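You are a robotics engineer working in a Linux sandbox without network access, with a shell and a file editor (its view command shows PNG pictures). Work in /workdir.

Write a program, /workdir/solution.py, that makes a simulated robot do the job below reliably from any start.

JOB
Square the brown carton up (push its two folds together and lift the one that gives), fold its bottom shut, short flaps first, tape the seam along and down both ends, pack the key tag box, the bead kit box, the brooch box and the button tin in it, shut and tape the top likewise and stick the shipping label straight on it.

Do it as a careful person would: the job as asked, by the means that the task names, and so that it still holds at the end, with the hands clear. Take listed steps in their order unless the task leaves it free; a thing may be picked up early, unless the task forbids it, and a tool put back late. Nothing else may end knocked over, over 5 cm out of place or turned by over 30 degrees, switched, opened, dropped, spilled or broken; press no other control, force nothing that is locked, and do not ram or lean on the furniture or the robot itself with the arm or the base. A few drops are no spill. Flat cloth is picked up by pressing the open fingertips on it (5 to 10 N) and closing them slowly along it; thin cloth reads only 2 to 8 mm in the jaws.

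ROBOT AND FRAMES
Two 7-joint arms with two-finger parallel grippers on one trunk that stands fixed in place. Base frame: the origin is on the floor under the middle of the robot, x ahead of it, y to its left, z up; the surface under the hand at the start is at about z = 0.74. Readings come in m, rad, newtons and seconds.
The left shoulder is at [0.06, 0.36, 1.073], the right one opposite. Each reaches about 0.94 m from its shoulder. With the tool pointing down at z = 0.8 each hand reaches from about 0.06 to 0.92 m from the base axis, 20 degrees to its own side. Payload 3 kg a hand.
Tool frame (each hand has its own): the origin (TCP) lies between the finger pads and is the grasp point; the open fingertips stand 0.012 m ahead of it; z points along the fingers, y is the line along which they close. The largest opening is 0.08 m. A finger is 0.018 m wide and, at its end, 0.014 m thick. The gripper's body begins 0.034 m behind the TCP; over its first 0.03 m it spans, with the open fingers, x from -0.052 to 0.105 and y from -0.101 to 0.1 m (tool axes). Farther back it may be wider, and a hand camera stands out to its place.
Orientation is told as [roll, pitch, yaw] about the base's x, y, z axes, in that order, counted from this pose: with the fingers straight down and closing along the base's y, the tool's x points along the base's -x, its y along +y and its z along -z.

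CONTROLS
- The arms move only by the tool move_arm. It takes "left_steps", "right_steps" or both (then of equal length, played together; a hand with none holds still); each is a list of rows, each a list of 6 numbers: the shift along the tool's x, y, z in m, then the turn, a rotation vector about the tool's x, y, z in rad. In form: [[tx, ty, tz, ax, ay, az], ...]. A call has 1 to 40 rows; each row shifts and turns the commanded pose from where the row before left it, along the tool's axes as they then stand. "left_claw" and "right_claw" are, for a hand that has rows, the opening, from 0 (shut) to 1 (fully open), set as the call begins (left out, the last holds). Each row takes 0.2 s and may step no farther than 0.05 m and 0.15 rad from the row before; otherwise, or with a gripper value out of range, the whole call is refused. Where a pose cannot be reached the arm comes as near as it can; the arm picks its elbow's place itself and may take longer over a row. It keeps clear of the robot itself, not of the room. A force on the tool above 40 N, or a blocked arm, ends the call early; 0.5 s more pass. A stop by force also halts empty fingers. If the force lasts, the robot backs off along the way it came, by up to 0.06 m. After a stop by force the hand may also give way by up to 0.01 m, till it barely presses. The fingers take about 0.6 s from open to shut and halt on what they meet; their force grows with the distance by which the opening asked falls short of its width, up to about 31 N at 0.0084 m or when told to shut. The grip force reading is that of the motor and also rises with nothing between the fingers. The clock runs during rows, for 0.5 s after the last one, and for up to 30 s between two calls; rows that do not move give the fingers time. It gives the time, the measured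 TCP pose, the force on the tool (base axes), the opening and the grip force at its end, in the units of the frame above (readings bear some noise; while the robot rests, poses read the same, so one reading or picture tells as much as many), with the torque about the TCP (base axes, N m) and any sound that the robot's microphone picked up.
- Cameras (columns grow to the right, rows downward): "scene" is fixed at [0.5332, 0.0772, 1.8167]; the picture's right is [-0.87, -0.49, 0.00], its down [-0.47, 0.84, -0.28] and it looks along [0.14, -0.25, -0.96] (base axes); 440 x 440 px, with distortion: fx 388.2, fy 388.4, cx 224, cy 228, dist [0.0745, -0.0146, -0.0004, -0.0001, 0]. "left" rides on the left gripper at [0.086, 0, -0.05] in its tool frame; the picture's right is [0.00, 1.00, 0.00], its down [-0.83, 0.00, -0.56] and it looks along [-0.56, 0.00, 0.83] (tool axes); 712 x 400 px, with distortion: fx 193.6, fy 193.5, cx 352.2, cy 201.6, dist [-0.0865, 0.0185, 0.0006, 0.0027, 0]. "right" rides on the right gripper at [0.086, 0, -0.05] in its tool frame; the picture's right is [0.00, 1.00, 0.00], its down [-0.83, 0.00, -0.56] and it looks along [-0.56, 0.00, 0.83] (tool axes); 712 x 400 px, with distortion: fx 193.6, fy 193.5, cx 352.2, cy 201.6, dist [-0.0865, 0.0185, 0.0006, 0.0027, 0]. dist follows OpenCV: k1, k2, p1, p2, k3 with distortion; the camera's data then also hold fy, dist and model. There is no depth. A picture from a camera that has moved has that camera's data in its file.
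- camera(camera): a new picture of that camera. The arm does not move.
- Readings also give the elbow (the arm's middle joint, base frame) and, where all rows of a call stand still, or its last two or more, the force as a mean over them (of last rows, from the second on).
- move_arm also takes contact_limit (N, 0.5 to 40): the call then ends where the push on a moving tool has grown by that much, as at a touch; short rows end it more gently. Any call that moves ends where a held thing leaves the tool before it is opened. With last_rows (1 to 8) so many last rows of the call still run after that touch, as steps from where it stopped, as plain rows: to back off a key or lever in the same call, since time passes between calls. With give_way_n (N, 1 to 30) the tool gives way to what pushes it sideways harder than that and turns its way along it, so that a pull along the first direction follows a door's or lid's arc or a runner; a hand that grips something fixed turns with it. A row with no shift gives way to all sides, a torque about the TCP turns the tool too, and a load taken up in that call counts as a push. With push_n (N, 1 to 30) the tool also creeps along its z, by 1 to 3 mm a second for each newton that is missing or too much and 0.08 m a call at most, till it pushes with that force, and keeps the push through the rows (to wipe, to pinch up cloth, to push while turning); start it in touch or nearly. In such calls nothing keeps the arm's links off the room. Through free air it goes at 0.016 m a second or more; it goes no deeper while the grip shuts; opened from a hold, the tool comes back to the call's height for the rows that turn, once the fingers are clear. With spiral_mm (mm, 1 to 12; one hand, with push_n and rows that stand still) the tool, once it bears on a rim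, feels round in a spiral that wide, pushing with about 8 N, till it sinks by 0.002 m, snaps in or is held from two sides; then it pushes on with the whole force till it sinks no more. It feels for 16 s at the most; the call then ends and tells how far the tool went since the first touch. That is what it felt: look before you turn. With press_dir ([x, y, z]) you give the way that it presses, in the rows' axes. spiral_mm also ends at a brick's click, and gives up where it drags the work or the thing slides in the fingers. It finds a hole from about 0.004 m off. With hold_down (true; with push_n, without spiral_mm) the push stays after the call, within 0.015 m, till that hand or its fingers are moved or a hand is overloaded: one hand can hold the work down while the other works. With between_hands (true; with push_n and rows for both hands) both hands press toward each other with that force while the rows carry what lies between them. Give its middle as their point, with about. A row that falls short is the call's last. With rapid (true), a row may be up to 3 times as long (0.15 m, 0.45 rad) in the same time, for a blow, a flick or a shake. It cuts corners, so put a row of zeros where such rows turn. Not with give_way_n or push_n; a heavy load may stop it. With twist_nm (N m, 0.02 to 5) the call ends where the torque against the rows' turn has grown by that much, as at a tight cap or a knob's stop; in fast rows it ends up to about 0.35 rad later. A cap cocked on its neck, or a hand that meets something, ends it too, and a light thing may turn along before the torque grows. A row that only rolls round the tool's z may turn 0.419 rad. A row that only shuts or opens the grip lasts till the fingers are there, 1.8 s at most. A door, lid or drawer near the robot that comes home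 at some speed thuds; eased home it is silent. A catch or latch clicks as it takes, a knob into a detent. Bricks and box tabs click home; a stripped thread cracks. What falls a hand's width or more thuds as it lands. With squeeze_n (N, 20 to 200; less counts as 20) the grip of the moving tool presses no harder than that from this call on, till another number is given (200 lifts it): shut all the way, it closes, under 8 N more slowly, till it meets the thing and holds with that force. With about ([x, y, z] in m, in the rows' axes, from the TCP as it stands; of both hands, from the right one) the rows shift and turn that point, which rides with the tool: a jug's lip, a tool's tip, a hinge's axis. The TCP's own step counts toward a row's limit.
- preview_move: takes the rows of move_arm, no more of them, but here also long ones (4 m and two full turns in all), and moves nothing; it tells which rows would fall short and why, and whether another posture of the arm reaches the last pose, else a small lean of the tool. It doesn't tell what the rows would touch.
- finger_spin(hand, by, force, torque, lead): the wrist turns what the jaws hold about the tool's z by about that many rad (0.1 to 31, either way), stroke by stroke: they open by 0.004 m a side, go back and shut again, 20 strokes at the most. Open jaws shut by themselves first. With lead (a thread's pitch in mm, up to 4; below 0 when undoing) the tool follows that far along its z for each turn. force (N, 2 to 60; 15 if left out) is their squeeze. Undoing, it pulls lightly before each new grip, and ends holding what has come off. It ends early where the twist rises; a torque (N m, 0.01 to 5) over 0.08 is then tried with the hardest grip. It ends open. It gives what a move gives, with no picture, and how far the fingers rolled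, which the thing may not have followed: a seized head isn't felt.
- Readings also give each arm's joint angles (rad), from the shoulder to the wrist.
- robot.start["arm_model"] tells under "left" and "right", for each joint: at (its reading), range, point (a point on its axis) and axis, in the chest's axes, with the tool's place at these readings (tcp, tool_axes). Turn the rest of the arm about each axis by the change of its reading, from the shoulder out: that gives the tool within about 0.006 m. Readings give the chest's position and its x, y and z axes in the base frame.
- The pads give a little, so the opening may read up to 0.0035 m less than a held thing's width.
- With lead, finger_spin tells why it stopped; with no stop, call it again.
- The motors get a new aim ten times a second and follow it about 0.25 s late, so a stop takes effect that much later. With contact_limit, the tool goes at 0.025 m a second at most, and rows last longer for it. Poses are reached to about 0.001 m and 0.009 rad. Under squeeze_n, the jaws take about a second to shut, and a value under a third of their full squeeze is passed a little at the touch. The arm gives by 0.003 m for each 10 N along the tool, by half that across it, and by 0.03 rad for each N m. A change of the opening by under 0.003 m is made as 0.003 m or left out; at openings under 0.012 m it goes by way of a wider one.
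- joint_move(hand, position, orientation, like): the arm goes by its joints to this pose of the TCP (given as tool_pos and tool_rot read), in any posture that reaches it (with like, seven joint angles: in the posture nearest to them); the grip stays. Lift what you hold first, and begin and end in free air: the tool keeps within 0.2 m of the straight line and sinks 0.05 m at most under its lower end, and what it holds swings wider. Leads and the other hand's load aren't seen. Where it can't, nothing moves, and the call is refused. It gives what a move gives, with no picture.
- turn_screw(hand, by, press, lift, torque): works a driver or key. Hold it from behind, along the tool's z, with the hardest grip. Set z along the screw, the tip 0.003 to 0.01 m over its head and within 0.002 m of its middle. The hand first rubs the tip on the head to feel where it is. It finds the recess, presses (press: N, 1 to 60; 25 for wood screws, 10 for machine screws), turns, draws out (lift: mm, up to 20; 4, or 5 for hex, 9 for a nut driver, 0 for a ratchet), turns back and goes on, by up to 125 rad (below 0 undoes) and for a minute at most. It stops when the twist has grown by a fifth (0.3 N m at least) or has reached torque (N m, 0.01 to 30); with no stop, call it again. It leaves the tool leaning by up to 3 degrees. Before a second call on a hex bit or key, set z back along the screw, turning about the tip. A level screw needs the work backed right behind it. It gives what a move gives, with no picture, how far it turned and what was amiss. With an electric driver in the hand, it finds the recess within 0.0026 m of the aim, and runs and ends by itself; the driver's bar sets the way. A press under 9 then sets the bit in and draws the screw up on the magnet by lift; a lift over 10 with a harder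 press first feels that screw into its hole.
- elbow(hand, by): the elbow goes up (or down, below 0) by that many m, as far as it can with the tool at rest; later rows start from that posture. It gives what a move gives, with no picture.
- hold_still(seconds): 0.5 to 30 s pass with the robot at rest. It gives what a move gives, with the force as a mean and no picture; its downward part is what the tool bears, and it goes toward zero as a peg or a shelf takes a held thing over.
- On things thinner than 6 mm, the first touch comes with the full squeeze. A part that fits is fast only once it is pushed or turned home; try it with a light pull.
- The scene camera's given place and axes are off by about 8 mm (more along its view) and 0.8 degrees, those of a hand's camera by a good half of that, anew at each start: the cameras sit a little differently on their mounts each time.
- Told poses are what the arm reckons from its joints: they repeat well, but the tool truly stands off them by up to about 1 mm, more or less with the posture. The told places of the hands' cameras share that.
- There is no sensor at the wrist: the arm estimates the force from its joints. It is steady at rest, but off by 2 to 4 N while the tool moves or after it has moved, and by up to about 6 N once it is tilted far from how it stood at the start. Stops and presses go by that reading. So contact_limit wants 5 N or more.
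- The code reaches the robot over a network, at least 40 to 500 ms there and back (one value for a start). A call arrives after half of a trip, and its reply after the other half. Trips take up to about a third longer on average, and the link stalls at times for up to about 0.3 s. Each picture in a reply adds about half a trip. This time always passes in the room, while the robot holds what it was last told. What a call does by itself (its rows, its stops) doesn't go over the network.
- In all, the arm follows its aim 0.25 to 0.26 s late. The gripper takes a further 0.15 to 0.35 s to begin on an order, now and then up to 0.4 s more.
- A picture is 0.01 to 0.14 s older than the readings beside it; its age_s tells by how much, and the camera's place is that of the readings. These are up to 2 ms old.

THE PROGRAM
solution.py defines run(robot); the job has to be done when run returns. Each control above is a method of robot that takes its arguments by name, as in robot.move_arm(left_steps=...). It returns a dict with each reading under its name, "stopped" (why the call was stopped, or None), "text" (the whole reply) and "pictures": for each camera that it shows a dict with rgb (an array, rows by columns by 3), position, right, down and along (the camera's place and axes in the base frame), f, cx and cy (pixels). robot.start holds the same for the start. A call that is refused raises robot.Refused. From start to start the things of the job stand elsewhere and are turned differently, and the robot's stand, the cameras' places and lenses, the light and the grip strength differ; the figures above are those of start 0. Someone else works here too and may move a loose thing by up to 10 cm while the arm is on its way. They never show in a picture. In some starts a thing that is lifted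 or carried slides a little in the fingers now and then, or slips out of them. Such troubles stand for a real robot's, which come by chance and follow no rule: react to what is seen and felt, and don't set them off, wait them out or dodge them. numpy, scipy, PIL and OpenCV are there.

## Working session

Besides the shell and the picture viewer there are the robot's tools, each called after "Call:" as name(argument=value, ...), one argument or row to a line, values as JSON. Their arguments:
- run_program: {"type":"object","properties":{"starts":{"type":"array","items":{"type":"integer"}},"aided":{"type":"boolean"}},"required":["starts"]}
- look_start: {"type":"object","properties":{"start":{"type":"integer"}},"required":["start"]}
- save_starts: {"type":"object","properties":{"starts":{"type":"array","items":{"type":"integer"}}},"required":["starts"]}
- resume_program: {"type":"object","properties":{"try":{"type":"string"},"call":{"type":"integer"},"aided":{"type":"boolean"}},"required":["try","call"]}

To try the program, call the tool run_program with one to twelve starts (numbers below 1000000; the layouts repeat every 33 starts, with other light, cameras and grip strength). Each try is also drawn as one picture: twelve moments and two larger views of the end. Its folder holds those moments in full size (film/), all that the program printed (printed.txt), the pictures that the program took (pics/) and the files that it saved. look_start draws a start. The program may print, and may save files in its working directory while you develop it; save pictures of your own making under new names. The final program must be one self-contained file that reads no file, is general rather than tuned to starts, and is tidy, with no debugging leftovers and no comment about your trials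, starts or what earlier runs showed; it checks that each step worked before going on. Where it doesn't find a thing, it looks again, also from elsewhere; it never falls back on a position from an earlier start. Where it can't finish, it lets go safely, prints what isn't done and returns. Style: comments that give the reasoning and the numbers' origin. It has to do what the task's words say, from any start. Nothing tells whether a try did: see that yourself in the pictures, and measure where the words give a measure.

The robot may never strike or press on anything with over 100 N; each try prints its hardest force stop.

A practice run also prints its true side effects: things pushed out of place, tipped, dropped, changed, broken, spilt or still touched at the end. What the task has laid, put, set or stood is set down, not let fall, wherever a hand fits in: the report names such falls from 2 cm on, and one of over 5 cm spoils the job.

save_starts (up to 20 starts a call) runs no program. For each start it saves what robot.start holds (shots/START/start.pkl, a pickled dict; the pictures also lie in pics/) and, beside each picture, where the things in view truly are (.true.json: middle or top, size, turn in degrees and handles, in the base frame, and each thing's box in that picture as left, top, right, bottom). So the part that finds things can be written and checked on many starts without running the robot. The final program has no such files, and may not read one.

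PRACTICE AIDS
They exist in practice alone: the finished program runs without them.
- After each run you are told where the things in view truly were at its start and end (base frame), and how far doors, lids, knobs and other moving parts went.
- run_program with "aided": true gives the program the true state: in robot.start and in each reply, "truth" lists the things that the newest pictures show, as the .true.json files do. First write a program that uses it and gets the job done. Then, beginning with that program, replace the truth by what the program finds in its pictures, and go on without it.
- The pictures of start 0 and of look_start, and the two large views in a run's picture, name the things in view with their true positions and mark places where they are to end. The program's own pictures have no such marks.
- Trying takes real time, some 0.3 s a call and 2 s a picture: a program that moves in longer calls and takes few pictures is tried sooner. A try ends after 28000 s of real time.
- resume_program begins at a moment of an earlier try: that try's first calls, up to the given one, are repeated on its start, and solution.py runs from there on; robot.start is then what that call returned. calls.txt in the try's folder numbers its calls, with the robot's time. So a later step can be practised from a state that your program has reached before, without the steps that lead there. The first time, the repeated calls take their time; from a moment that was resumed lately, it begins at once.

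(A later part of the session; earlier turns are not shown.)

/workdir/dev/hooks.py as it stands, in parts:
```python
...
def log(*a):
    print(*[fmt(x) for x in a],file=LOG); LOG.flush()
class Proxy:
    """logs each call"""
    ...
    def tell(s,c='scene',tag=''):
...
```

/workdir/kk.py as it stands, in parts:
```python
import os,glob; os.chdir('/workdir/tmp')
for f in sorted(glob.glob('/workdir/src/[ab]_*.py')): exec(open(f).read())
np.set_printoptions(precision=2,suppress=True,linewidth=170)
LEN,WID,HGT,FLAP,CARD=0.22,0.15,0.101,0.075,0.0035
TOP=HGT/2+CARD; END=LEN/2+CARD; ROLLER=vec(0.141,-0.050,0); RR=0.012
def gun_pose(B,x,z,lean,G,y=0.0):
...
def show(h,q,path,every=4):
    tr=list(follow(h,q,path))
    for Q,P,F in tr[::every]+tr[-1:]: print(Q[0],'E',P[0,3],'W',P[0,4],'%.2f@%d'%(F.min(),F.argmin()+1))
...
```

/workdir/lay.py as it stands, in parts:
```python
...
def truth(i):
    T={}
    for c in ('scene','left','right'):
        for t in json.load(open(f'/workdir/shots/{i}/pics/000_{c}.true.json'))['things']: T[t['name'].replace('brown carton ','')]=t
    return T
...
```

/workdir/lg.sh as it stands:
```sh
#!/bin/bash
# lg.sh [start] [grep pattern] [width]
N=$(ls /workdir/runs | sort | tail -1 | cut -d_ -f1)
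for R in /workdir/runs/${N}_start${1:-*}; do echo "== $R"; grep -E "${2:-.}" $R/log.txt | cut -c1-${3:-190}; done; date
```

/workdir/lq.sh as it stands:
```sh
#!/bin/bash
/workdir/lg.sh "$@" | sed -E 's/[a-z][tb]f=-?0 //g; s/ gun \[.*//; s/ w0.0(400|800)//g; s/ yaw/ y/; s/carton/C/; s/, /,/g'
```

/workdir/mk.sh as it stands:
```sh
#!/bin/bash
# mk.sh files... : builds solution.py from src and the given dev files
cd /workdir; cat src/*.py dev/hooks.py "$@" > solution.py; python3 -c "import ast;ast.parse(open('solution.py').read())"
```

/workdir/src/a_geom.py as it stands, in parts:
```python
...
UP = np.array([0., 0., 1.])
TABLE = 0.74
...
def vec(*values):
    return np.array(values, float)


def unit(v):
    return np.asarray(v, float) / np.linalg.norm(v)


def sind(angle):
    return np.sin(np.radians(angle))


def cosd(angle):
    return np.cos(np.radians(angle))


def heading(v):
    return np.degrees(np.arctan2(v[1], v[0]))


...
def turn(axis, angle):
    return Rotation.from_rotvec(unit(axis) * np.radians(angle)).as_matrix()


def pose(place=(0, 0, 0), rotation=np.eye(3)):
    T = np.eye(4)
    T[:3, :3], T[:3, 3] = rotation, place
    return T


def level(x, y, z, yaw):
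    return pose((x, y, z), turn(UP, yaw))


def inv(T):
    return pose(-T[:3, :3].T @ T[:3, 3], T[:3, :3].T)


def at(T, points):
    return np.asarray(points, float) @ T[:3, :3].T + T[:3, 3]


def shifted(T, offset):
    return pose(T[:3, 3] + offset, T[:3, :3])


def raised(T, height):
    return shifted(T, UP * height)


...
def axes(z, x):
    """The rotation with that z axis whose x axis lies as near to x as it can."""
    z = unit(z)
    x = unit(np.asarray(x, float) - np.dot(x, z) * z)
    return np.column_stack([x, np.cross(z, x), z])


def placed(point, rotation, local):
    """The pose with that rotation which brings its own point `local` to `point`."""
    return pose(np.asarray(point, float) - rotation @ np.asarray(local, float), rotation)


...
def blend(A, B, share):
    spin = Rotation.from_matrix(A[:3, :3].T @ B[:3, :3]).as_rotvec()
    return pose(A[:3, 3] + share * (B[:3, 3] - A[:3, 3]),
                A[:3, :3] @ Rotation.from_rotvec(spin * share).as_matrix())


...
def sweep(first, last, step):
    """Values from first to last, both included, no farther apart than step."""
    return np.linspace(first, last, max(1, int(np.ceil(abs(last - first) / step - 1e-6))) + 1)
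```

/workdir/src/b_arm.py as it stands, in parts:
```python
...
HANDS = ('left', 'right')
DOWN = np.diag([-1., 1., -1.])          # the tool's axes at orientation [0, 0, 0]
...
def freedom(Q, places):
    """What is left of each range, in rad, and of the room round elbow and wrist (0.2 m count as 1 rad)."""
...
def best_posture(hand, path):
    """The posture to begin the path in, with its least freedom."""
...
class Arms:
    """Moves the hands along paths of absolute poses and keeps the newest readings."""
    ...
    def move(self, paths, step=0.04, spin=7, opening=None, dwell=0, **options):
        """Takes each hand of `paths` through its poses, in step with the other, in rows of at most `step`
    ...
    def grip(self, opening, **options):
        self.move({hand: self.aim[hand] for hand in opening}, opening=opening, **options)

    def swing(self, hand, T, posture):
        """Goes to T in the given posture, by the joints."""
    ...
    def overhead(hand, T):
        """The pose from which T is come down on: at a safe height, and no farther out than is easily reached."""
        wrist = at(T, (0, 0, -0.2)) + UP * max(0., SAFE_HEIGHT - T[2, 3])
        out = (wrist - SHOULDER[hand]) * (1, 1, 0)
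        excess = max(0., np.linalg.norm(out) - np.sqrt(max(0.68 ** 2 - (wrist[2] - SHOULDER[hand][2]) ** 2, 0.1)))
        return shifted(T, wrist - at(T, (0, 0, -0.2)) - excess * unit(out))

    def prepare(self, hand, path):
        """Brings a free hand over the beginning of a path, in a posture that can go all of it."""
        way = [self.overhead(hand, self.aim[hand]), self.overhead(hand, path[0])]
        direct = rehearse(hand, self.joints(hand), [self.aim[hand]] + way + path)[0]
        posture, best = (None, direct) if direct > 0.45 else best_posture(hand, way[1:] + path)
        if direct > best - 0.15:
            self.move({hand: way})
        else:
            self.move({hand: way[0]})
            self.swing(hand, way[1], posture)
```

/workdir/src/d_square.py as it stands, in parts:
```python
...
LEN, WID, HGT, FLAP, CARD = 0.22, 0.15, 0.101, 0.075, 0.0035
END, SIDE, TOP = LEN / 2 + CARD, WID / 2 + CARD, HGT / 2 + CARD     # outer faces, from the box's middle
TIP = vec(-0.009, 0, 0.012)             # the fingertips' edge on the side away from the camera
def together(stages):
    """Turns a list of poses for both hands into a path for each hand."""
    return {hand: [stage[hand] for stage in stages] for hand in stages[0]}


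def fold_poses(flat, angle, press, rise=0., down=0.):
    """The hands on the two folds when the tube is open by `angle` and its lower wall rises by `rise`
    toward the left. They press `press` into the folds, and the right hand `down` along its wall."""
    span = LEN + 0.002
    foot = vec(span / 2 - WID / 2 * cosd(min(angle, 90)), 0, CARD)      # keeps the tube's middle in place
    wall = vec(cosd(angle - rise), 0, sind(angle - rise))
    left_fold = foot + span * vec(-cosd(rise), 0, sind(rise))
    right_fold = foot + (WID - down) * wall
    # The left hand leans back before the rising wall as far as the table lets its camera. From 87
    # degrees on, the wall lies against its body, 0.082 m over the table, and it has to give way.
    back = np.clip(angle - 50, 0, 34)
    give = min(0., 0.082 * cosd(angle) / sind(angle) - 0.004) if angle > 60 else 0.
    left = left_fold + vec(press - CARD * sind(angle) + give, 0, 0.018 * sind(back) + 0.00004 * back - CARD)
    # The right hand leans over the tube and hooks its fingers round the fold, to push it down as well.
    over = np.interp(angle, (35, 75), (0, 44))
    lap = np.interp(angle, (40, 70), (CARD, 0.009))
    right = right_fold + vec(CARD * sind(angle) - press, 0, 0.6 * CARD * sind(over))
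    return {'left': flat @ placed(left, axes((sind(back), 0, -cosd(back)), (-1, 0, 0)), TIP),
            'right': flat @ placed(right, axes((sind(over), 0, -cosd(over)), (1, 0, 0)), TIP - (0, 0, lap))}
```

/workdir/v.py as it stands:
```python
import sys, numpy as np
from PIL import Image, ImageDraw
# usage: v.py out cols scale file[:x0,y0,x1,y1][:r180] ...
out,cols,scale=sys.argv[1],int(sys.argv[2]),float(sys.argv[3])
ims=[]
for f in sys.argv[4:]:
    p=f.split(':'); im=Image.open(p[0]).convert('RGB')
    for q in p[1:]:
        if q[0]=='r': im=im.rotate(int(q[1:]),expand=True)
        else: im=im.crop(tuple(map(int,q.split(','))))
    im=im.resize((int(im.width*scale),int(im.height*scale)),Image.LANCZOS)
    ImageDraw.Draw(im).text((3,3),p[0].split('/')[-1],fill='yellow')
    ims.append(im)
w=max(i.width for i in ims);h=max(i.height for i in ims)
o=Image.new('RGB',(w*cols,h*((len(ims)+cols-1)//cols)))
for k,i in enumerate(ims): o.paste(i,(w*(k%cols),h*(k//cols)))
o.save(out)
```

```bash
cd /workdir; python3 - <<'EOF'
s=open('src/d_square.py').read()
a=s.index("    # The left hand leans back"); b=s.index("    # The right hand leans over")
s=s[:a]+'''    # The left hand leans back before the rising wall, but keeps its camera higher than the goods. In the
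    # end the wall lies against the hand's body, 0.043 m beside and 0.057 m behind the fingertips.
    back = np.clip(angle - 50, 0, 20)
    height = 0.018 * sind(back) + np.interp(angle, (45, 70), (0, 0.012))
    slope = cosd(angle) / sind(angle) if angle > 45 else 1.
    body = (height + 0.043 * sind(back) + 0.057 * cosd(back)) * slope - 0.043 * cosd(back) + 0.057 * sind(back)
    left = left_fold + vec(press - CARD * sind(angle) + min(height * slope, body), 0, height - CARD)
'''+s[b:]
s+='''

def clamp_poses(box, spot, camera, press):
    """Both hands with their open fingertips on the box's end walls at `spot` (y, z), their cameras toward
    `camera` (in the box's axes). They lean so that the wrists stay high and near to the robot."""
    camera = box[:3, :3] @ camera
    lean = camera @ (28 * UP + 15 * np.cross(box[:3, 0], UP))
    poses = {}
    for hand, end in zip(HANDS, (-1, 1)):
        point = at(box, (end * (END - press + 0.009 * abs(sind(lean))), *spot))
        poses[hand] = placed(point, axes(-end * cosd(lean) * box[:3, 0] - sind(lean) * camera, camera), (0, 0, 0.012))
    return poses


def tumble(box, angle, goal):
    """The box's way up, about its seam by `angle`, and down to stand at the level pose `goal`."""
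    rolled = pose(rotation=turn((1, 0, 0), angle))
    high = TABLE + np.hypot(SIDE, HGT / 2 + FLAP) + 0.03
    first, last = raised(box, high - box[2, 3]), raised(goal, high - goal[2, 3]) @ inv(rolled)
    return [box] + [blend(first, last, share) @ pose(rotation=turn((1, 0, 0), angle * share))
                    for share in sweep(0, 1, 10 / abs(angle))] + [goal]
'''
open('src/d_square.py','w').write(s)
k=open('kk.py').read().replace("[ab]_*.py","[a-d]_*.py").replace("LEN,WID,HGT,FLAP,CARD=0.22,0.15,0.101,0.075,0.0035\nTOP=HGT/2+CARD; END=LEN/2+CARD; ","")
open('kk.py','w').write(k)
EOF
cat > tmp/t1.py <<'EOF'
exec(open('/workdir/kk.py').read())
import time
for c,psi in (((0.66,-0.2),-85),((0.6,-0.1),-78),((0.72,-0.1),-78),((0.72,-0.28),-90),((0.56,-0.25),-90)):
    up=level(*c,0.866,psi); lying=level(*c,TABLE+SIDE,psi)@pose(rotation=turn((1,0,0),90))
    out=[]
    t0=time.time()
    P=together([clamp_poses(lying,(0.02,0.015),vec(0,1,0),-0.03)]+[clamp_poses(B,(0.02,0.015),vec(0,1,0),0.004) for B in tumble(lying,-90,up)])
    for h in HANDS:
        q,m=best_posture(h,[Arms.overhead(h,P[h][0])]+P[h]); out.append('%s %.2f'%(h,m))
    for ang in (180,-180):
        P=together([clamp_poses(up,(0,-0.016),vec(0,0,-1),-0.03)]+[clamp_poses(B,(0,-0.016),vec(0,0,-1),0.004) for B in tumble(up,ang,level(*c,0.794,psi)@pose(rotation=turn((1,0,0),180)))])
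        for h in HANDS:
            q,m=best_posture(h,[Arms.overhead(h,P[h][0])]+P[h]); out.append('%d %s %.2f'%(ang,h,m))
    print(c,psi,out,'%.1fs'%(time.time()-t0))
EOF
python3 tmp/t1.py
```

```text
(0.66, -0.2) -85 ['left 0.36', 'right -0.14', '180 left -0.37', '180 right -0.79', '-180 left -0.07', '-180 right 0.79'] 0.2s
(0.6, -0.1) -78 ['left 0.29', 'right -0.08', '180 left -0.19', '180 right -0.73', '-180 left -0.25', '-180 right 0.79'] 0.2s
(0.72, -0.1) -78 ['left 0.36', 'right -0.29', '180 left -0.38', '180 right -0.91', '-180 left 0.08', '-180 right 0.51'] 0.2s
(0.72, -0.28) -90 ['left -0.09', 'right -0.23', '180 left -0.56', '180 right -0.90', '-180 left 0.46', '-180 right 0.67'] 0.2s
(0.56, -0.25) -90 ['left 0.44', 'right 0.04', '180 left -0.33', '180 right -0.73', '-180 left 0.36', '-180 right 0.61'] 0.2s
```

```bash
cd /workdir; cat > tmp/t1.py <<'EOF'
exec(open('/workdir/kk.py').read())
def cp(box,spot,camera,press,wu,wn):
    camera = box[:3, :3] @ camera
    lean = camera @ (wu * UP + wn * np.cross(box[:3, 0], UP))
    poses = {}
    for hand, end in zip(HANDS, (-1, 1)):
        point = at(box, (end * (END - press + 0.009 * abs(sind(lean))), *spot))
        poses[hand] = placed(point, axes(-end * cosd(lean) * box[:3, 0] - sind(lean) * camera, camera), (0, 0, 0.012))
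    return poses
SITES=(((0.66,-0.2),-85),((0.6,-0.1),-78),((0.72,-0.1),-78),((0.72,-0.28),-90),((0.56,-0.25),-90))
def ev(kind,h,phi,wu,wn,ang=0,det=False):
    out=[]
    for c,psi in SITES:
        up=level(*c,0.866,psi); lying=level(*c,TABLE+SIDE,psi)@pose(rotation=turn((1,0,0),90))
        if kind=='roll': Bs=tumble(lying,-90,up); spot=(0.02,0.015); cam=vec(0,cosd(phi),sind(phi))
        else: Bs=tumble(up,ang,level(*c,0.794,psi)@pose(rotation=turn((1,0,0),180))); spot=(0,-0.016); cam=vec(0,sind(phi),-cosd(phi))
        P=[cp(Bs[0],spot,cam,-0.03,wu,wn)[h]]+[cp(B,spot,cam,0.004,wu,wn)[h] for B in Bs]
        P=[Arms.overhead(h,P[0])]+P
        q,m=best_posture(h,P); out.append(m)
        if det and q is not None: print(c); show(h,q,P,8)
    return np.array(out)
if __name__=='__main__':
  for h in HANDS:
    for phi in (0,30,-30,180):
        for wn in (15,35): print('roll',h,phi,wn,ev('roll',h,phi,28,wn))
  for h in HANDS:
    for ang in (180,-180):
      for phi in (0,25,-25):
        for wn in (15,35): print('flip',h,ang,phi,wn,ev('flip',h,phi,28,wn,ang))
EOF
python3 tmp/t1.py
```

```text
roll left 0 15 [ 0.36  0.29  0.36 -0.09  0.44]
roll left 0 35 [0.32 0.22 0.29 0.48 0.22]
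roll left 30 15 [0.44 0.49 0.44 0.1  0.14]
roll left 30 35 [0.56 0.02 0.44 0.47 0.03]
roll left -30 15 [ 0.37  0.27  0.37 -0.39  0.34]
roll left -30 35 [-0.23 -0.26 -0.31 -0.21 -0.3 ]
roll left 180 15 [0.57 0.35 0.58 0.44 0.68]
roll left 180 35 [0.32 0.11 0.35 0.4  0.22]
roll right 0 15 [-0.14 -0.08 -0.29 -0.23  0.04]
roll right 0 35 [ 0.03  0.11 -0.09 -0.07  0.15]
roll right 30 15 [0.33 0.4  0.09 0.16 0.54]
roll right 30 35 [0.39 0.44 0.22 0.28 0.56]
roll right -30 15 [-0.64 -0.59 -0.78 -0.73 -0.49]
roll right -30 35 [-0.54 -0.44 -0.68 -0.64 -0.4 ]
roll right 180 15 [0.67 0.69 0.47 0.63 0.71]
roll right 180 35 [0.71 0.72 0.59 0.69 0.62]
flip left 180 0 15 [-0.37 -0.19 -0.38 -0.56 -0.33]
flip left 180 0 35 [-0.93 -0.55 -0.51 -0.74 -0.37]
flip left 180 25 15 [ 0.01  0.    0.01 -0.66  0.  ]
flip left 180 25 35 [-0.05 -0.63 -0.03 -1.   -0.15]
flip left 180 -25 15 [-0.37 -0.17 -0.37 -0.48 -0.33]
flip left 180 -25 35 [-0.9  -0.56 -0.91 -0.61 -0.38]
flip left -180 0 15 [-0.07 -0.25  0.08  0.46  0.36]
flip left -180 0 35 [-0.11 -0.64 -0.08  0.05 -0.16]
flip left -180 25 15 [ 0.21 -0.03  0.21  0.52 -0.22]
flip left -180 25 35 [-0.07 -0.61 -0.06  0.06 -0.46]
flip left -180 -25 15 [ 0.31  0.21  0.31  0.22 -0.04]
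flip left -180 -25 35 [-0.07 -0.22 -0.04  0.06 -0.17]
flip right 180 0 15 [-0.79 -0.73 -0.91 -0.9  -0.73]
flip right 180 0 35 [-0.81 -0.75 -0.92 -0.9  -0.73]
flip right 180 25 15 [-1.11 -1.05 -1.18 -1.19 -1.07]
flip right 180 25 35 [-1.01 -0.95 -1.08 -1.09 -0.98]
flip right 180 -25 15 [-0.56 -0.5  -0.69 -0.63 -0.5 ]
flip right 180 -25 35 [-0.6  -0.57 -0.7  -0.67 -0.54]
flip right -180 0 15 [0.79 0.79 0.51 0.67 0.61]
flip right -180 0 35 [0.67 0.67 0.57 0.65 0.46]
flip right -180 25 15 [0.76 0.78 0.54 0.69 0.61]
flip right -180 25 35 [0.69 0.68 0.6  0.68 0.47]
flip right -180 -25 15 [0.63 0.64 0.31 0.49 0.61]
flip right -180 -25 35 [0.47 0.51 0.34 0.44 0.46]
```

```bash
cd /workdir; cat > tmp/t2.py <<'EOF'
s=open('/workdir/tmp/t1.py').read(); exec(s[:s.index("if __name__")])
for h in HANDS:
    for wu in (35,42):
        for wn in (-15,0,15): print('roll',h,wu,wn,ev('roll',h,180,wu,wn))
for h in HANDS:
  for phi,ang in ((0,-180),(180,180)):
      for wu in (30,42):
        for wn in (-20,0,15): print('flip',h,ang,phi,wu,wn,ev('flip',h,phi,wu,wn,ang))
EOF
python3 tmp/t2.py
```

```text
roll left 35 -15 [  0.63   0.45   0.64 -37.33   0.65]
roll left 35 0 [0.69 0.45 0.67 0.08 0.64]
roll left 35 15 [0.69 0.25 0.62 0.38 0.54]
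roll left 42 -15 [  0.63   0.67   0.63 -45.55   0.63]
roll left 42 0 [ 0.69  0.72  0.69 -1.75  0.71]
roll left 42 15 [0.73 0.55 0.73 0.27 0.74]
roll right 35 -15 [  0.48   0.66 -55.6  -17.22   0.63]
roll right 35 0 [ 0.66  0.67 -0.71  0.34  0.71]
roll right 35 15 [0.67 0.69 0.37 0.58 0.71]
roll right 42 -15 [  0.41   0.63 -63.48 -25.24   0.7 ]
roll right 42 0 [  0.64   0.68 -13.7    0.2    0.71]
roll right 42 15 [0.67 0.68 0.25 0.51 0.71]
flip left -180 0 30 -20 [ 0.76  0.47  0.76 -7.67  0.71]
flip left -180 0 30 0 [ 0.73  0.18  0.72  0.34 -0.02]
flip left -180 0 30 15 [-0.04  0.14  0.09  0.46 -0.21]
flip left -180 0 42 -20 [  0.6    0.6    0.67 -72.44   0.46]
flip left -180 0 42 0 [0.4  0.38 0.56 0.03 0.18]
flip left -180 0 42 15 [ 0.28 -0.09  0.31  0.28  0.18]
flip left 180 180 30 -20 [  0.59  -0.03   0.46 -53.48   0.22]
flip left 180 180 30 0 [ 0.73 -0.03  0.55  0.09 -0.17]
flip left 180 180 30 15 [ 0.52 -0.03 -0.3   0.33 -0.34]
flip left 180 180 42 -20 [  0.49  -0.12   0.59 -69.03   0.  ]
flip left 180 180 42 0 [ 0.27 -0.23  0.57 -6.75 -0.1 ]
flip left 180 180 42 15 [ 0.01 -0.31  0.33  0.1  -0.33]
flip right -180 0 30 -20 [  0.59   0.79 -43.1   -0.38   0.78]
flip right -180 0 30 0 [0.82 0.82 0.31 0.53 0.72]
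flip right -180 0 30 15 [0.8  0.82 0.49 0.65 0.6 ]
flip right -180 0 42 -20 [  0.5    0.75 -42.67 -14.91   0.73]
flip right -180 0 42 0 [ 0.76  0.82 -0.11  0.39  0.63]
flip right -180 0 42 15 [0.8  0.75 0.35 0.56 0.53]
flip right 180 180 30 -20 [  0.37   0.65 -71.73 -25.73   0.8 ]
flip right 180 180 30 0 [ 0.73  0.8  -0.19  0.35  0.79]
flip right 180 180 30 15 [0.8  0.81 0.34 0.51 0.68]
flip right 180 180 42 -20 [   0.22    0.57 -193.91  -50.79    0.69]
flip right 180 180 42 0 [  0.65   0.82 -19.48   0.07   0.69]
flip right 180 180 42 15 [0.76 0.82 0.09 0.41 0.61]
```

```bash
cd /workdir; python3 - <<'EOF'
s=open('src/d_square.py').read()
a=s.index("def clamp_poses"); b=s.index("def tumble")
s=s[:a]+'''def clamp_pose(hand, box, spot, camera, press, near):
    """A hand with its open fingertips on its end wall at `spot` (y, z), its camera toward `camera` (in the
    box's axes). It leans so that the wrist stays high, and by `near` toward the robot."""
    end, camera = (1 if hand == 'right' else -1), box[:3, :3] @ camera
    lean = camera @ (33 * UP + near * np.cross(box[:3, 0], UP)) - 5
    point = at(box, (end * (END - press + 0.009 * abs(sind(lean))), *spot))
    return placed(point, axes(-end * cosd(lean) * box[:3, 0] - sind(lean) * camera, camera), (0, 0, 0.012))


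'''+s[b:]
s+='''

def flap_path(box, outward, first, last):
    """How the shut or open fingers fold the flap on the side `outward` from the angle `first` to `last`.
    A push from the side would shove the light box away. So they press on the flap's edge and draw it in,
    and step over to its face once that can be pressed downward."""
    outward = np.asarray(outward, float)
    short = outward[0] != 0
    hinge = outward * (LEN / 2 + CARD / 2, WID / 2 + CARD / 2, 0) + (0, 0.008 * short, HGT / 2 - CARD * short)
    # Leaning by 20 degrees, the hand with its camera just fits between the upright long flaps.
    rotation = axes((0, sind(20), -cosd(20)), (0, 1, 0))
    path = []
    for angle in sweep(first, last, 5):
        along, face = UP * cosd(angle) - outward * sind(angle), outward * cosd(angle) + UP * sind(angle)
        radius = np.interp(angle, (60, 65, 90, 135), (FLAP - 0.003, 0.06, 0.045, 0.036))
        point = hinge + radius * along + face * CARD / 2 * np.clip(angle / 10, 0, 1)
        if angle > 60 and short:
            point += outward * 0.014 * np.clip((90 - angle) / 5, -1, 1)     # the fingers' outer edge bears
        path.append(box @ placed(point, rotation, TIP))
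    return path
'''
open('src/d_square.py','w').write(s)
s=open('src/b_arm.py').read()
s=s.replace('''    def prepare(self, hand, path):''','''    def easiest(self, hand, paths):
        """The number of that path which leaves the arm most freedom."""
        return int(np.argmax([best_posture(hand, [self.overhead(hand, path[0])] + path)[1] for path in paths]))

    def prepare(self, hand, path):''')
open('src/b_arm.py','w').write(s)
EOF
cat > dev/ph.py <<'EOF'
def true_flat(r):
    t=r.truth['brown carton']; return level(*t['centre'][:2],TABLE,t['yaw'])@pose((0.075,0,0))
def true_box(r,xh=(0,-1,0)):
    """upright box from the walls seen"""
    T=r.truth; xh=np.array(xh,float); c={n:np.array(T[n]['centre']) for n in ('brown carton','back wall','left wall','right wall') if n in r.fresh}
    yaw=None
    for n in ('back wall',):
        u=np.array(T[n]['pivot'])-np.array(T[n]['centre']); u[2]=0; u=unit(u)*np.sign(u@xh)
    if 'left wall' in c and 'right wall' in c: m=(c['left wall']+c['right wall'])/2; u=c['right wall']-c['left wall']; u[2]=0; u=unit(u)*np.sign(u@xh)
    else: m=(np.array(T['brown carton']['centre'])+np.array(T['back wall']['centre']))/2
    B=level(*m,heading(u)); log('  BOX',np.round(m,4),round(heading(u),1),sorted(c)); return B
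def square_up(r,b,C):
    st=lambda a,p=0.003,rise=0,down=0: fold_poses(C,a,p,rise,down)
    pre={h:raised(T,0.08) for h,T in st(0,-0.012).items()}
    main=together([st(a) for a in range(20,136,5)])
    b.prepare('left',[pre['left'],st(0)['left']]+main['left'][:19])
    b.prepare('right',[pre['right'],st(0)['right']]+main['right'])
    b.move(pre,opening={'left':0.04,'right':0.04})
    b.move(st(0,-0.012),step=0.012)
    b.move(st(0,0.007),step=0.004)
    def lifted(p):
        H=st(0,p); H['left']=shifted(H['left'],UP*0.04+C[:3,0]*0.002); return H
    b.move(lifted(0.007),step=0.006)
    b.move(lifted(0.017),step=0.003); r.tell()
    def press(a): return max(0.004,0.017-0.075*(1-cosd(a))*1.1)
    b.move(together([st(14,press(14),10),st(18,press(18),5),st(22,press(22),0)]),step=0.006)
    b.move(together([st(a,press(a)) for a in range(25,71,5)]),step=0.01,spin=3); r.tell()
    b.move(together([st(a,0.003,down=0.003) for a in range(75,91,5)]),step=0.006); r.tell()
    b.move(together([st(a,0.003,down=0.003) for a in range(95,106,5)]),step=0.006); r.tell()
    b.move({'right':st(105,0.003,down=0.007)['right']},step=0.003)
    L=b.aim['left']
    b.move({'left':[shifted(L,-C[:3,0]*0.02+UP*0.02),shifted(L,-C[:3,0]*0.13+UP*0.15)]},step=0.02); r.tell()
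    b.move({'right':[st(a,0.002,down=0.005)['right'] for a in range(110,131,5)]},step=0.008)
    b.move({'right':[st(a,0.002,down=0.004)['right'] for a in (135,137)]},step=0.004); r.tell()
    b.move({'right':[st(a,0.0,down=0.003)['right'] for a in range(130,79,-5)]},step=0.012)
    b.move({'right':shifted(b.aim['right'],C[:3,0]*0.03+UP*0.06)},step=0.01); r.tell()
def turn_over(r,b,box,angle,goal,spot,camera):
    way=tumble(box,angle,goal); P={}
    for h in HANDS:
        opts=[[clamp_pose(h,box,spot,camera,-0.03,n)]+[clamp_pose(h,B,spot,camera,0.004,n) for B in way]+[clamp_pose(h,goal,spot,camera,-0.025,n)] for n in (-15,0,15)]
        P[h]=opts[b.easiest(h,opts)]
        b.prepare(h,P[h])
    b.move({h:P[h][0] for h in HANDS},opening={h:0.05 for h in HANDS})
    b.move({h:P[h][1] for h in HANDS},step=0.006); r.tell()
    b.move({h:P[h][2:-2] for h in HANDS},step=0.02,spin=5); r.tell()
    b.move({h:P[h][-2] for h in HANDS},step=0.008); r.tell()
    b.move({h:P[h][-1] for h in HANDS},step=0.008)
    b.move({h:shifted(P[h][-1],UP*0.15+(1 if h=='right' else -1)*0.05*goal[:3,0]) for h in HANDS}); r.tell()
def park(b,h):
    T=pose((0.4,0.4 if h=='left' else -0.55,1.15),DOWN)
    b.move({h:b.overhead(h,b.aim[h])}); b.swing(h,T,best_posture(h,[T,T])[0])
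def fold_flaps(r,b,B):
    for out,last,gap in (((1,0,0),140,0),((-1,0,0),140,0),((0,1,0),92,0.05),((0,-1,0),92,0.05)):
        P=flap_path(B,out,0,last); over=raised(P[0],0.04)
        if out[0]==1: b.prepare('right',[over]+P)
        b.move({'right':over},opening={'right':gap})
        b.move({'right':P[0]},step=0.01)
        b.move({'right':P[1:13]},step=0.01); r.tell()
        b.move({'right':P[13:]},step=0.01); r.tell()
        b.move({'right':P[-1:12:-2]+[pose(P[13][:3,3]*(1,1,0)+over[:3,3]*UP,over[:3,:3])]},step=0.02); r.tell()
EOF
cat > dev/x6.py <<'EOF'
def run(robot):
    r=Proxy(robot); b=Arms(r); C=true_flat(r)
    square_up(r,b,C)
    lying=raised(C,SIDE)@pose(rotation=turn((1,0,0),90))
    up=level(0.65,-0.22,0.866,-85)
    turn_over(r,b,lying,-90,up,(0.03,0.015),vec(0,-1,0))
    park(b,'left'); r.tell(); B=true_box(r)
    fold_flaps(r,b,B); true_box(r)
EOF
./mk.sh dev/ph.py dev/x6.py
```

```text
(no output)
```

Call:
run_program(
  starts=[15],
  aided=true,
)

```text
start 15: the program crashed; ended at 64 s after 33 calls; force stops 1, the hardest at 45 N; side effects: order carton back top is still touched; picture: runs/051_start15/film.png
truly, at the start (base frame, m): brown carton middle [0.623, -0.202, 0.742], turned -93.0 degrees; key tag box middle [0.573, 0.063, 0.754], turned 80.0 degrees; brown carton inside top [0.578, -0.2, 0.818], turned -93.0 degrees; bead kit box middle [0.567, 0.178, 0.757], turned 12.0 degrees; brooch box middle [0.735, 0.208, 0.756], turned -22.0 degrees; button tin middle [0.725, 0.06, 0.754], turned 59.0 degrees; shipping label middle [0.835, 0.037, 0.815], turned -117.0 degrees; brown carton left wall middle [0.624, -0.167, 0.748], turned to 2.0 degrees (shut 90.0, open 0.0); brown carton left bottom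 flap middle [0.539, -0.163, 0.748], turned to 0.0 degrees (shut 90.0, open 0.0); brown carton front bottom flap middle [0.534, -0.198, 0.742], turned to 0.0 degrees (shut 90.0, open 0.0); brown carton back wall middle [0.616, -0.351, 0.751], turned to 178.0 degrees (shut 90.0, open 0.0); brown carton left top flap middle [0.709, -0.17, 0.748], turned to 0.0 degrees (shut 90.0, open 0.0); brown carton front top flap middle [0.711, -0.205, 0.742], turned to 0.0 degrees (shut 90.0, open 0.0); brown carton back bottom flap middle [0.527, -0.347, 0.751], turned to 0.0 degrees (shut 90.0, open 0.0); brown carton back top flap middle [0.705, -0.355, 0.751], turned to 0.0 degrees (shut 90.0, open 0.0); brown carton right wall middle [0.614, -0.387, 0.744], turned to 2.0 degrees (shut 90.0, open 0.0)
truly, at the end (base frame, m): brown carton middle [0.617, -0.223, 0.744], turned -95.0 degrees; key tag box middle [0.573, 0.063, 0.754], turned 80.0 degrees; brown carton inside top [0.575, -0.22, 0.822], turned -95.0 degrees; bead kit box middle [0.567, 0.178, 0.757], turned 12.0 degrees; brooch box middle [0.735, 0.208, 0.756], turned -22.0 degrees; button tin middle [0.725, 0.06, 0.754], turned 59.0 degrees; shipping label middle [0.835, 0.037, 0.815], turned -117.0 degrees; brown carton back top flap middle [0.707, -0.265, 0.881], turned to 12.7 degrees (shut 90.0, open 0.0); brown carton left wall middle [0.627, -0.129, 0.819], turned to 76.5 degrees (shut 90.0, open 0.0); brown carton left top flap middle [0.712, -0.136, 0.816], turned to -0.0 degrees (shut 90.0, open 0.0); brown carton back wall middle [0.62, -0.258, 0.893], turned to 103.5 degrees (shut 90.0, open 0.0); brown carton right top flap middle [0.694, -0.36, 0.814], turned to -1.5 degrees (shut 90.0, open 0.0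); brown carton right wall middle [0.609, -0.352, 0.818], turned to 76.5 degrees (shut 90.0, open 0.0); brown carton left bottom flap middle [0.543, -0.122, 0.822], turned to -0.0 degrees (shut 90.0, open 0.0); brown carton back bottom flap middle [0.531, -0.251, 0.897], turned to 0.0 degrees (shut 90.0, open 0.0); brown carton front top flap middle [0.705, -0.23, 0.742], turned to 2.2 degrees (shut 90.0, open 0.0)
truly, parts that move: brown carton left wall turns from 90 (shut) to 0 (open) degrees: 2 at the start, 2 to 135 on the way, 76.5 at the end; brown carton left bottom flap turns from 90 (shut) to 0 (open) degrees: 0 at the start, 0 to 0 on the way, -0 at the end; brown carton front bottom flap turns from 90 (shut) to 0 (open) degrees: 0 at the start, 0 to 0.1 on the way, 0.1 at the end; brown carton back wall turns from 90 (shut) to 0 (open) degrees: 178 at the start, 45 to 178 on the way, 103.5 at the end; brown carton left top flap turns from 90 (shut) to 0 (open) degrees: 0 at the start, 0 to 0 on the way, -0 at the end; brown carton front top flap turns from 90 (shut) to 0 (open) degrees: 0 at the start, 0 to 2.4 on the way, 2.2 at the end; brown carton back bottom flap turns from 90 (shut) to 0 (open) degrees: 0 at the start, 0 to 0 on the way, 0 at the end; brown carton back top flap turns from 90 (shut) to 0 (open) degrees: 0 at the start, 0 to 12.7 on the way, 12.7 at the end
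Traceback (most recent call last):
  File "solution.py", line 502, in run
    turn_over(r,b,lying,-90,up,(0.03,0.015),vec(0,-1,0))
    ~~~~~~~~~^^^^^^^^^^^^^^^^^^^^^^^^^^^^^^^^^^^^^^^^^^^
  File "solution.py", line 482, in turn_over
    b.move({h:P[h][-2] for h in HANDS},step=0.008); r.tell()
    ~~~~~~^^^^^^^^^^^^^^^^^^^^^^^^^^^^^^^^^^^^^^^^
  File "solution.py", line 277, in move
    raise Trouble(stopped)
<run_path>.Trouble: stopped in row 4 (right hand): the force on the tool passed its limit at 45 N (the readings are from after the stop); the commanded pose is now the measured one
```

```bash
cd /workdir; ./lq.sh | tail -n +9
```

```text
  TRUTH#8  bw=168 lw=12 C [0.625,-0.203,0.76] y -94.0 tilt 9
#9 t19  L [0.631 -0.09 0.754] F[0.2 18.5 5.6] R [0.61 -0.463 0.811] F[-1 -14.8 5] 
#10 t23  L [0.626 -0.135 0.767] F[-0.1 5.3 -1.9] R [0.612 -0.419 0.894] F[-0.7 -2.7 2.8] 
  TRUTH#11  bw=108 lw=72 rw=72 C [0.621,-0.256,0.742] y -93.0 tilt 0
#12 t26  L [0.629 -0.128 0.768] F[0.2 14.2 0.9] R [0.612 -0.397 0.901] F[-1.5 -10.4 4.1] 
  TRUTH#13  bw=98 lw=82 rw=82 C [0.621,-0.26,0.742] y -94.0 tilt 0
#14 t28  L [0.63 -0.104 0.768] F[1.3 13.8 -0.7] R [0.615 -0.356 0.901] F[-2.4 -6 16.8] 
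  TRUTH#15  bw=82 lw=98 rw=98 C [0.621,-0.261,0.742] y -94.0 tilt 0
#16 t30  R [0.615 -0.355 0.901] F[-5.8 -5.1 25] 
#17 t32  L [0.634 0.02 0.918] F[-1.2 0.5 -1.2] 
  TRUTH#18  bw=79 lw=101 rw=101 C [0.62,-0.261,0.742] y -93.0 tilt 0
#19 t35  R [0.619 -0.298 0.866] F[0.4 0.6 4] 
#20 t37  R [0.62 -0.286 0.855] F[-2.7 -2.9 10.1] 
  TRUTH#21  bw=45 lw=135 rw=135 C [0.62,-0.27,0.742] y -93.0 tilt 0
#22 t42  R [0.612 -0.408 0.9] F[-0.4 -0.7 5.9] 
#23 t44  R [0.61 -0.437 0.958] F[0.7 0.1 1.3] 
  TRUTH#24  bw=99 lw=81 rw=81 C [0.619,-0.274,0.742] y -93.0 tilt 0
#25 t46  L [0.634 0.021 1.101] F[-0.9 2 -2.2] 
#26 t48 joint_move L [0.613 -0.118 1.1] F[-3 2.3 -1.7] q[0.09 0.42 0.6 1.7 0.82 0.74 -1.57] 
#27 t52  R [0.596 -0.433 1.1] F[2.9 0.1 3.3] 
#28 t54  L [0.613 -0.118 0.856] F[0.1 3.2 -1.3] w0.0499 R [0.596 -0.434 0.855] F[2.2 0.3 3.5] w0.0499 
#29 t56  L [0.61 -0.152 0.856] F[-0.1 5 -1.1] w0.0499 R [0.597 -0.401 0.855] F[2.7 -2.3 2.4] w0.0499 
  TRUTH#30  bw=110 lw=70 rw=70 C [0.619,-0.258,0.758] y -93.0 tilt 9
#31 t63  L [0.666 -0.095 0.933] F[-0.2 0.3 -1.4] w0.0499 R [0.69 -0.341 0.938] F[9.8 -4.9 16.4] w0.0479 
  TRUTH#32  btf=11 bw=102 lw=78 rw=78 C [0.617,-0.223,0.742] y -95.0 tilt 0
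#33 t64  L [0.667 -0.094 0.917] F[1.2 3.2 -1.5] w0.0499 R [0.696 -0.344 0.936] F[6.3 -3.1 14.8] w0.0481 >> stopped in row 4 (right hand): the force on the tool passed its limit at 45 N (the 
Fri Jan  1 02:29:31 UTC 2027
```

```bash
cd /workdir; ls runs/051_start15/pics | tail -8; R=runs/051_start15/pics; python3 v.py tmp/a.png 3 1.3 $(ls $R/*scene.png | tail -3)
```

```text
024_scene.json
024_scene.png
028_scene.json
028_scene.png
035_scene.json
035_scene.png
038_scene.json
038_scene.png
```

View /workdir/runs/051_start15/film.png

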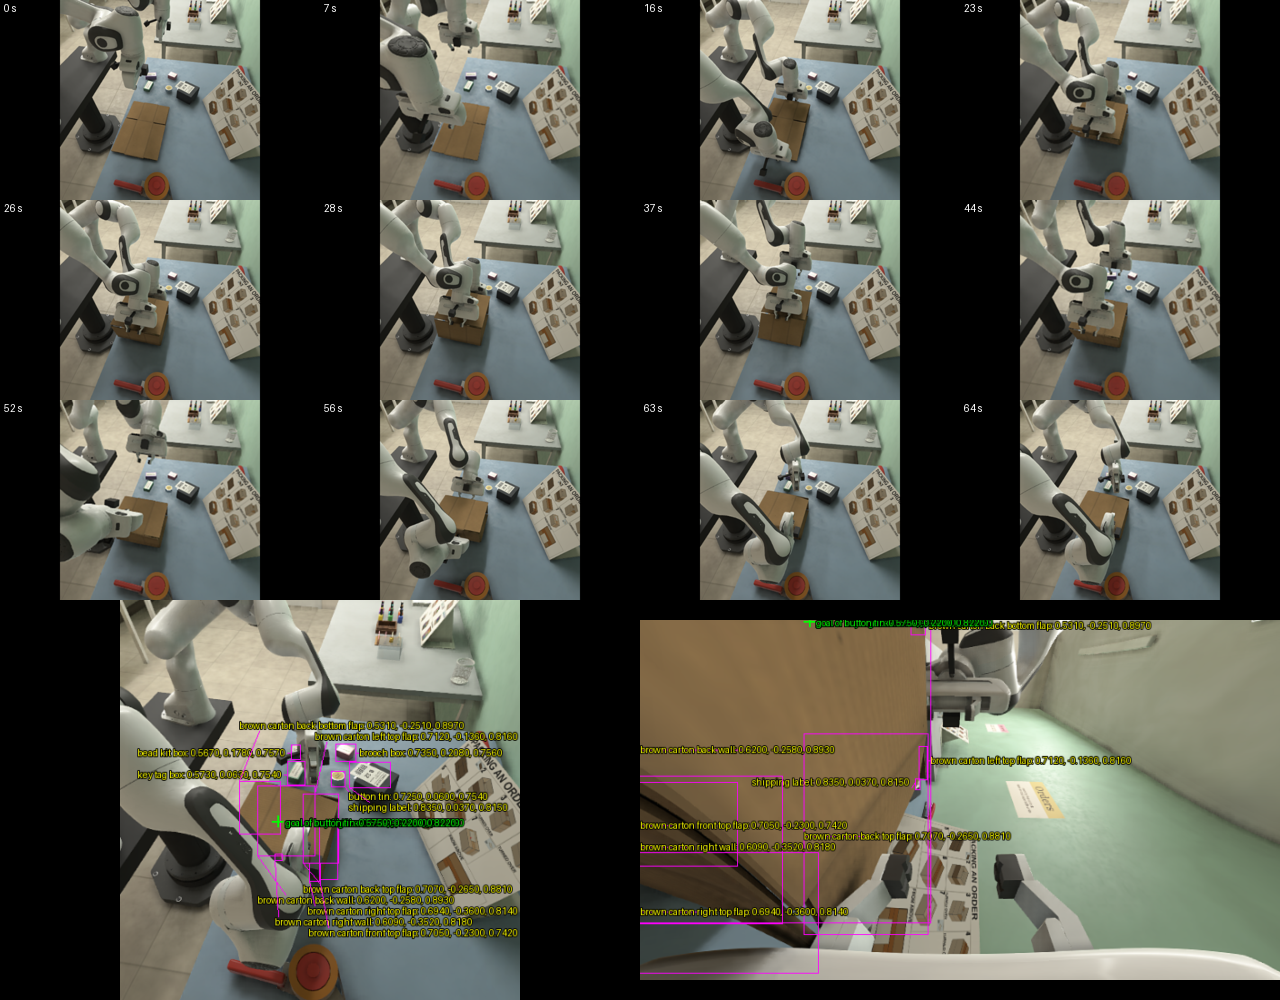

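```bash
cd /workdir; cat > dev/x7.py <<'EOF'
def run(robot):
    r=Proxy(robot,28); b=Arms(r)
    C=level(0.623,-0.202,TABLE,-93)@pose((0.075+0.005,0,0))
    box=raised(C,SIDE)@pose(rotation=turn((1,0,0),90))
    P=lambda p,y=0.03:{h:clamp_pose(h,box,(y,0.0),vec(0,-1,0),p,0) for h in HANDS}
    b.move(P(-0.03)); r.tell()
    for p in (-0.01,-0.005,-0.002,0,0.002,0.004):
        b.move(P(p),step=0.004); r.tell()
    b.grip({'left':0.05},dwell=10); r.tell()
    r.tell('right'); r.tell('left')
EOF
./mk.sh dev/ph.py dev/x7.py; grep -n . runs/051_start15/calls.txt | sed -n 26,31p | cut -c1-100
```

```text
26:26 47.5 s joint_move
27:27 51.9 s move_arm
28:28 53.9 s move_arm
29:29 55.7 s move_arm
30:30 55.8 s camera
31:31 63.0 s move_arm
```

Call:
resume_program(
  try="051_start15",
  call=28,
  aided=true,
)

```text
start 15: the program ran to its end; ended at 65 s after 18 calls; force stops 0; side effects: order carton right is still touched; order carton left is still touched; picture: runs/052_start15/film.png
truly, at the start (base frame, m): brown carton middle [0.623, -0.202, 0.742], turned -93.0 degrees; key tag box middle [0.573, 0.063, 0.754], turned 80.0 degrees; brown carton inside top [0.578, -0.2, 0.818], turned -93.0 degrees; bead kit box middle [0.567, 0.178, 0.757], turned 12.0 degrees; brooch box middle [0.735, 0.208, 0.756], turned -22.0 degrees; button tin middle [0.725, 0.06, 0.754], turned 59.0 degrees; shipping label middle [0.835, 0.037, 0.815], turned -117.0 degrees; brown carton left wall middle [0.624, -0.167, 0.748], turned to 2.0 degrees (shut 90.0, open 0.0); brown carton left bottom flap middle [0.539, -0.163, 0.748], turned to 0.0 degrees (shut 90.0, open 0.0); brown carton front bottom flap middle [0.534, -0.198, 0.742], turned to 0.0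 degrees (shut 90.0, open 0.0); brown carton back wall middle [0.616, -0.351, 0.751], turned to 178.0 degrees (shut 90.0, open 0.0); brown carton left top flap middle [0.709, -0.17, 0.748], turned to 0.0 degrees (shut 90.0, open 0.0); brown carton front top flap middle [0.711, -0.205, 0.742], turned to 0.0 degrees (shut 90.0, open 0.0); brown carton back bottom flap middle [0.527, -0.347, 0.751], turned to 0.0 degrees (shut 90.0, open 0.0); brown carton back top flap middle [0.705, -0.355, 0.751], turned to 0.0 degrees (shut 90.0, open 0.0); brown carton right wall middle [0.614, -0.387, 0.744], turned to 2.0 degrees (shut 90.0, open 0.0)
truly, at the end (base frame, m): brown carton middle [0.619, -0.264, 0.757], turned -93.0 degrees; brooch box middle [0.735, 0.208, 0.756], turned -22.0 degrees; button tin middle [0.725, 0.06, 0.754], turned 59.0 degrees; shipping label middle [0.835, 0.037, 0.815], turned -117.0 degrees; brown carton right wall middle [0.613, -0.388, 0.847], turned to 71.4 degrees (shut 90.0, open 0.0); brown carton left wall middle [0.624, -0.167, 0.818], turned to 71.4 degrees (shut 90.0, open 0.0); brown carton right top flap middle [0.698, -0.392, 0.847], turned to -0.0 degrees (shut 90.0, open 0.0); brown carton right bottom flap middle [0.528, -0.384, 0.847], turned to -0.0 degrees (shut 90.0, open 0.0); brown carton left top flap middle [0.709, -0.171, 0.818], turned to -0.0 degrees (shut 90.0, open 0.0); brown carton left bottom flap middle [0.54, -0.162, 0.818], turned to -0.0 degrees (shut 90.0, open 0.0); brown carton back wall middle [0.618, -0.291, 0.908], turned to 108.6 degrees (shut 90.0, open 0.0); brown carton back top flap middle [0.707, -0.296, 0.908], turned to -0.0 degrees (shut 90.0, open 0.0); brown carton back bottom flap middle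 [0.529, -0.286, 0.908], turned to -0.0 degrees (shut 90.0, open 0.0); brown carton front top flap middle [0.708, -0.268, 0.757], turned to 0.1 degrees (shut 90.0, open 0.0); brown carton front bottom flap middle [0.531, -0.259, 0.757], turned to 0.1 degrees (shut 90.0, open 0.0); red tape gun middle [0.72, -0.591, 0.769], turned -4.0 degrees
truly, parts that move: brown carton left wall turns from 90 (shut) to 0 (open) degrees: 2 at the start, 2 to 135 on the way, 71.4 at the end; brown carton left bottom flap turns from 90 (shut) to 0 (open) degrees: 0 at the start, 0 to 0 on the way, -0 at the end; brown carton front bottom flap turns from 90 (shut) to 0 (open) degrees: 0 at the start, 0 to 0.1 on the way, 0.1 at the end; brown carton back wall turns from 90 (shut) to 0 (open) degrees: 178 at the start, 45 to 178 on the way, 108.6 at the end; brown carton left top flap turns from 90 (shut) to 0 (open) degrees: 0 at the start, 0 to 0 on the way, -0 at the end; brown carton front top flap turns from 90 (shut) to 0 (open) degrees: 0 at the start, 0 to 0.1 on the way, 0.1 at the end; brown carton back bottom flap turns from 90 (shut) to 0 (open) degrees: 0 at the start, 0 to 0 on the way, -0 at the end; brown carton back top flap turns from 90 (shut) to 0 (open) degrees: 0 at the start, 0 to 0 on the way, -0 at the end
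```

```bash
cd /workdir; ./lq.sh
```

```text
== /workdir/runs/052_start15
#29 t55  L [0.627 -0.124 0.855] F[0.1 1.9 -1.6] w0.0499 R [0.61 -0.44 0.856] F[2.3 0.2 3.1] w0.0499 
  TRUTH#30  bw=99 lw=81 rw=81 C [0.619,-0.274,0.742] y -93.0 tilt 0
#31 t56  L [0.626 -0.143 0.855] F[1.1 1.8 -1.3] w0.0499 R [0.612 -0.42 0.856] F[2.3 -0.5 2.9] w0.0499 
  TRUTH#32  bw=99 lw=81 rw=81 C [0.619,-0.274,0.742] y -93.0 tilt 0
#33 t58  L [0.626 -0.149 0.855] F[-0.5 1.6 -1.4] w0.0499 R [0.612 -0.415 0.856] F[1.8 -0.4 3.3] w0.0499 
  TRUTH#34  bw=99 lw=81 rw=81 C [0.619,-0.269,0.742] y -93.0 tilt 0
#35 t59  L [0.626 -0.151 0.855] F[-0.1 2 -1.4] w0.0499 R [0.612 -0.411 0.856] F[1.4 0.7 3.7] w0.0499 
  TRUTH#36  bw=99 lw=81 rw=81 C [0.619,-0.266,0.742] y -93.0 tilt 0
#37 t60  L [0.625 -0.153 0.855] F[-0.1 3 -1.6] w0.0499 R [0.612 -0.41 0.855] F[4 -0.8 3.9] w0.0499 
  TRUTH#38  bw=99 lw=81 rw=81 C [0.619,-0.265,0.742] y -93.0 tilt 0
#39 t61  L [0.626 -0.154 0.855] F[-0.1 6.2 -0.7] w0.0499 R [0.612 -0.409 0.855] F[3.4 -2.6 3.1] w0.0499 
  TRUTH#40  bw=102 lw=78 rw=78 C [0.619,-0.265,0.747] y -93.0 tilt 3
#41 t62  L [0.626 -0.156 0.855] F[-0.1 4.9 -1.3] w0.0499 R [0.612 -0.406 0.856] F[0.9 -1.6 2.3] w0.0499 
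  TRUTH#42  bw=108 lw=72 rw=72 C [0.619,-0.264,0.757] y -93.0 tilt 8
#43 t65  L [0.625 -0.157 0.855] F[-0.1 4.8 -1.3] w0.0499 
  TRUTH#44  bw=109 lw=71 rw=71 C [0.619,-0.264,0.757] y -93.0 tilt 8
  TRUTH#45  bw=109 lw=71 rw=71 C [0.619,-0.264,0.757] y -93.0 tilt 8
  TRUTH#46  bw=109 lw=71 rw=71 C [0.619,-0.264,0.757] y -93.0 tilt 8
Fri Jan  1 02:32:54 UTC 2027
```

```bash
cd /workdir; cat > dev/x7.py <<'EOF'
def run(robot):
    r=Proxy(robot,28); b=Arms(r)
    C=level(0.623,-0.202,TABLE,-93)@pose((0.075+0.005,0,0))
    box=raised(C,SIDE)@pose(rotation=turn((1,0,0),90))
    def P(p,up=0,phi=90,y=0.04): return {h:clamp_pose(h,raised(box,up),(y,0.0),vec(0,-cosd(phi),sind(phi)),p,5) for h in HANDS}
    b.move(together([P(-0.04,0.03,0),P(-0.04,0.03,45),P(-0.04,0.02,90),P(-0.02)]),opening={h:0.035 for h in HANDS}); r.tell()
    for p in (-0.005,0,0.002,0.004,0.006):
        b.move(P(p),step=0.004); r.tell()
    b.move(P(0.006,0.05),step=0.01); r.tell()
    for i in range(3):
        b.grip({'left':0.035},dwell=10); r.tell()
    for p in (0.004,0.002):
        b.move(P(p,0.05),dwell=10); r.tell()
EOF
./mk.sh dev/ph.py dev/x7.py
```

```text
(no output)
```

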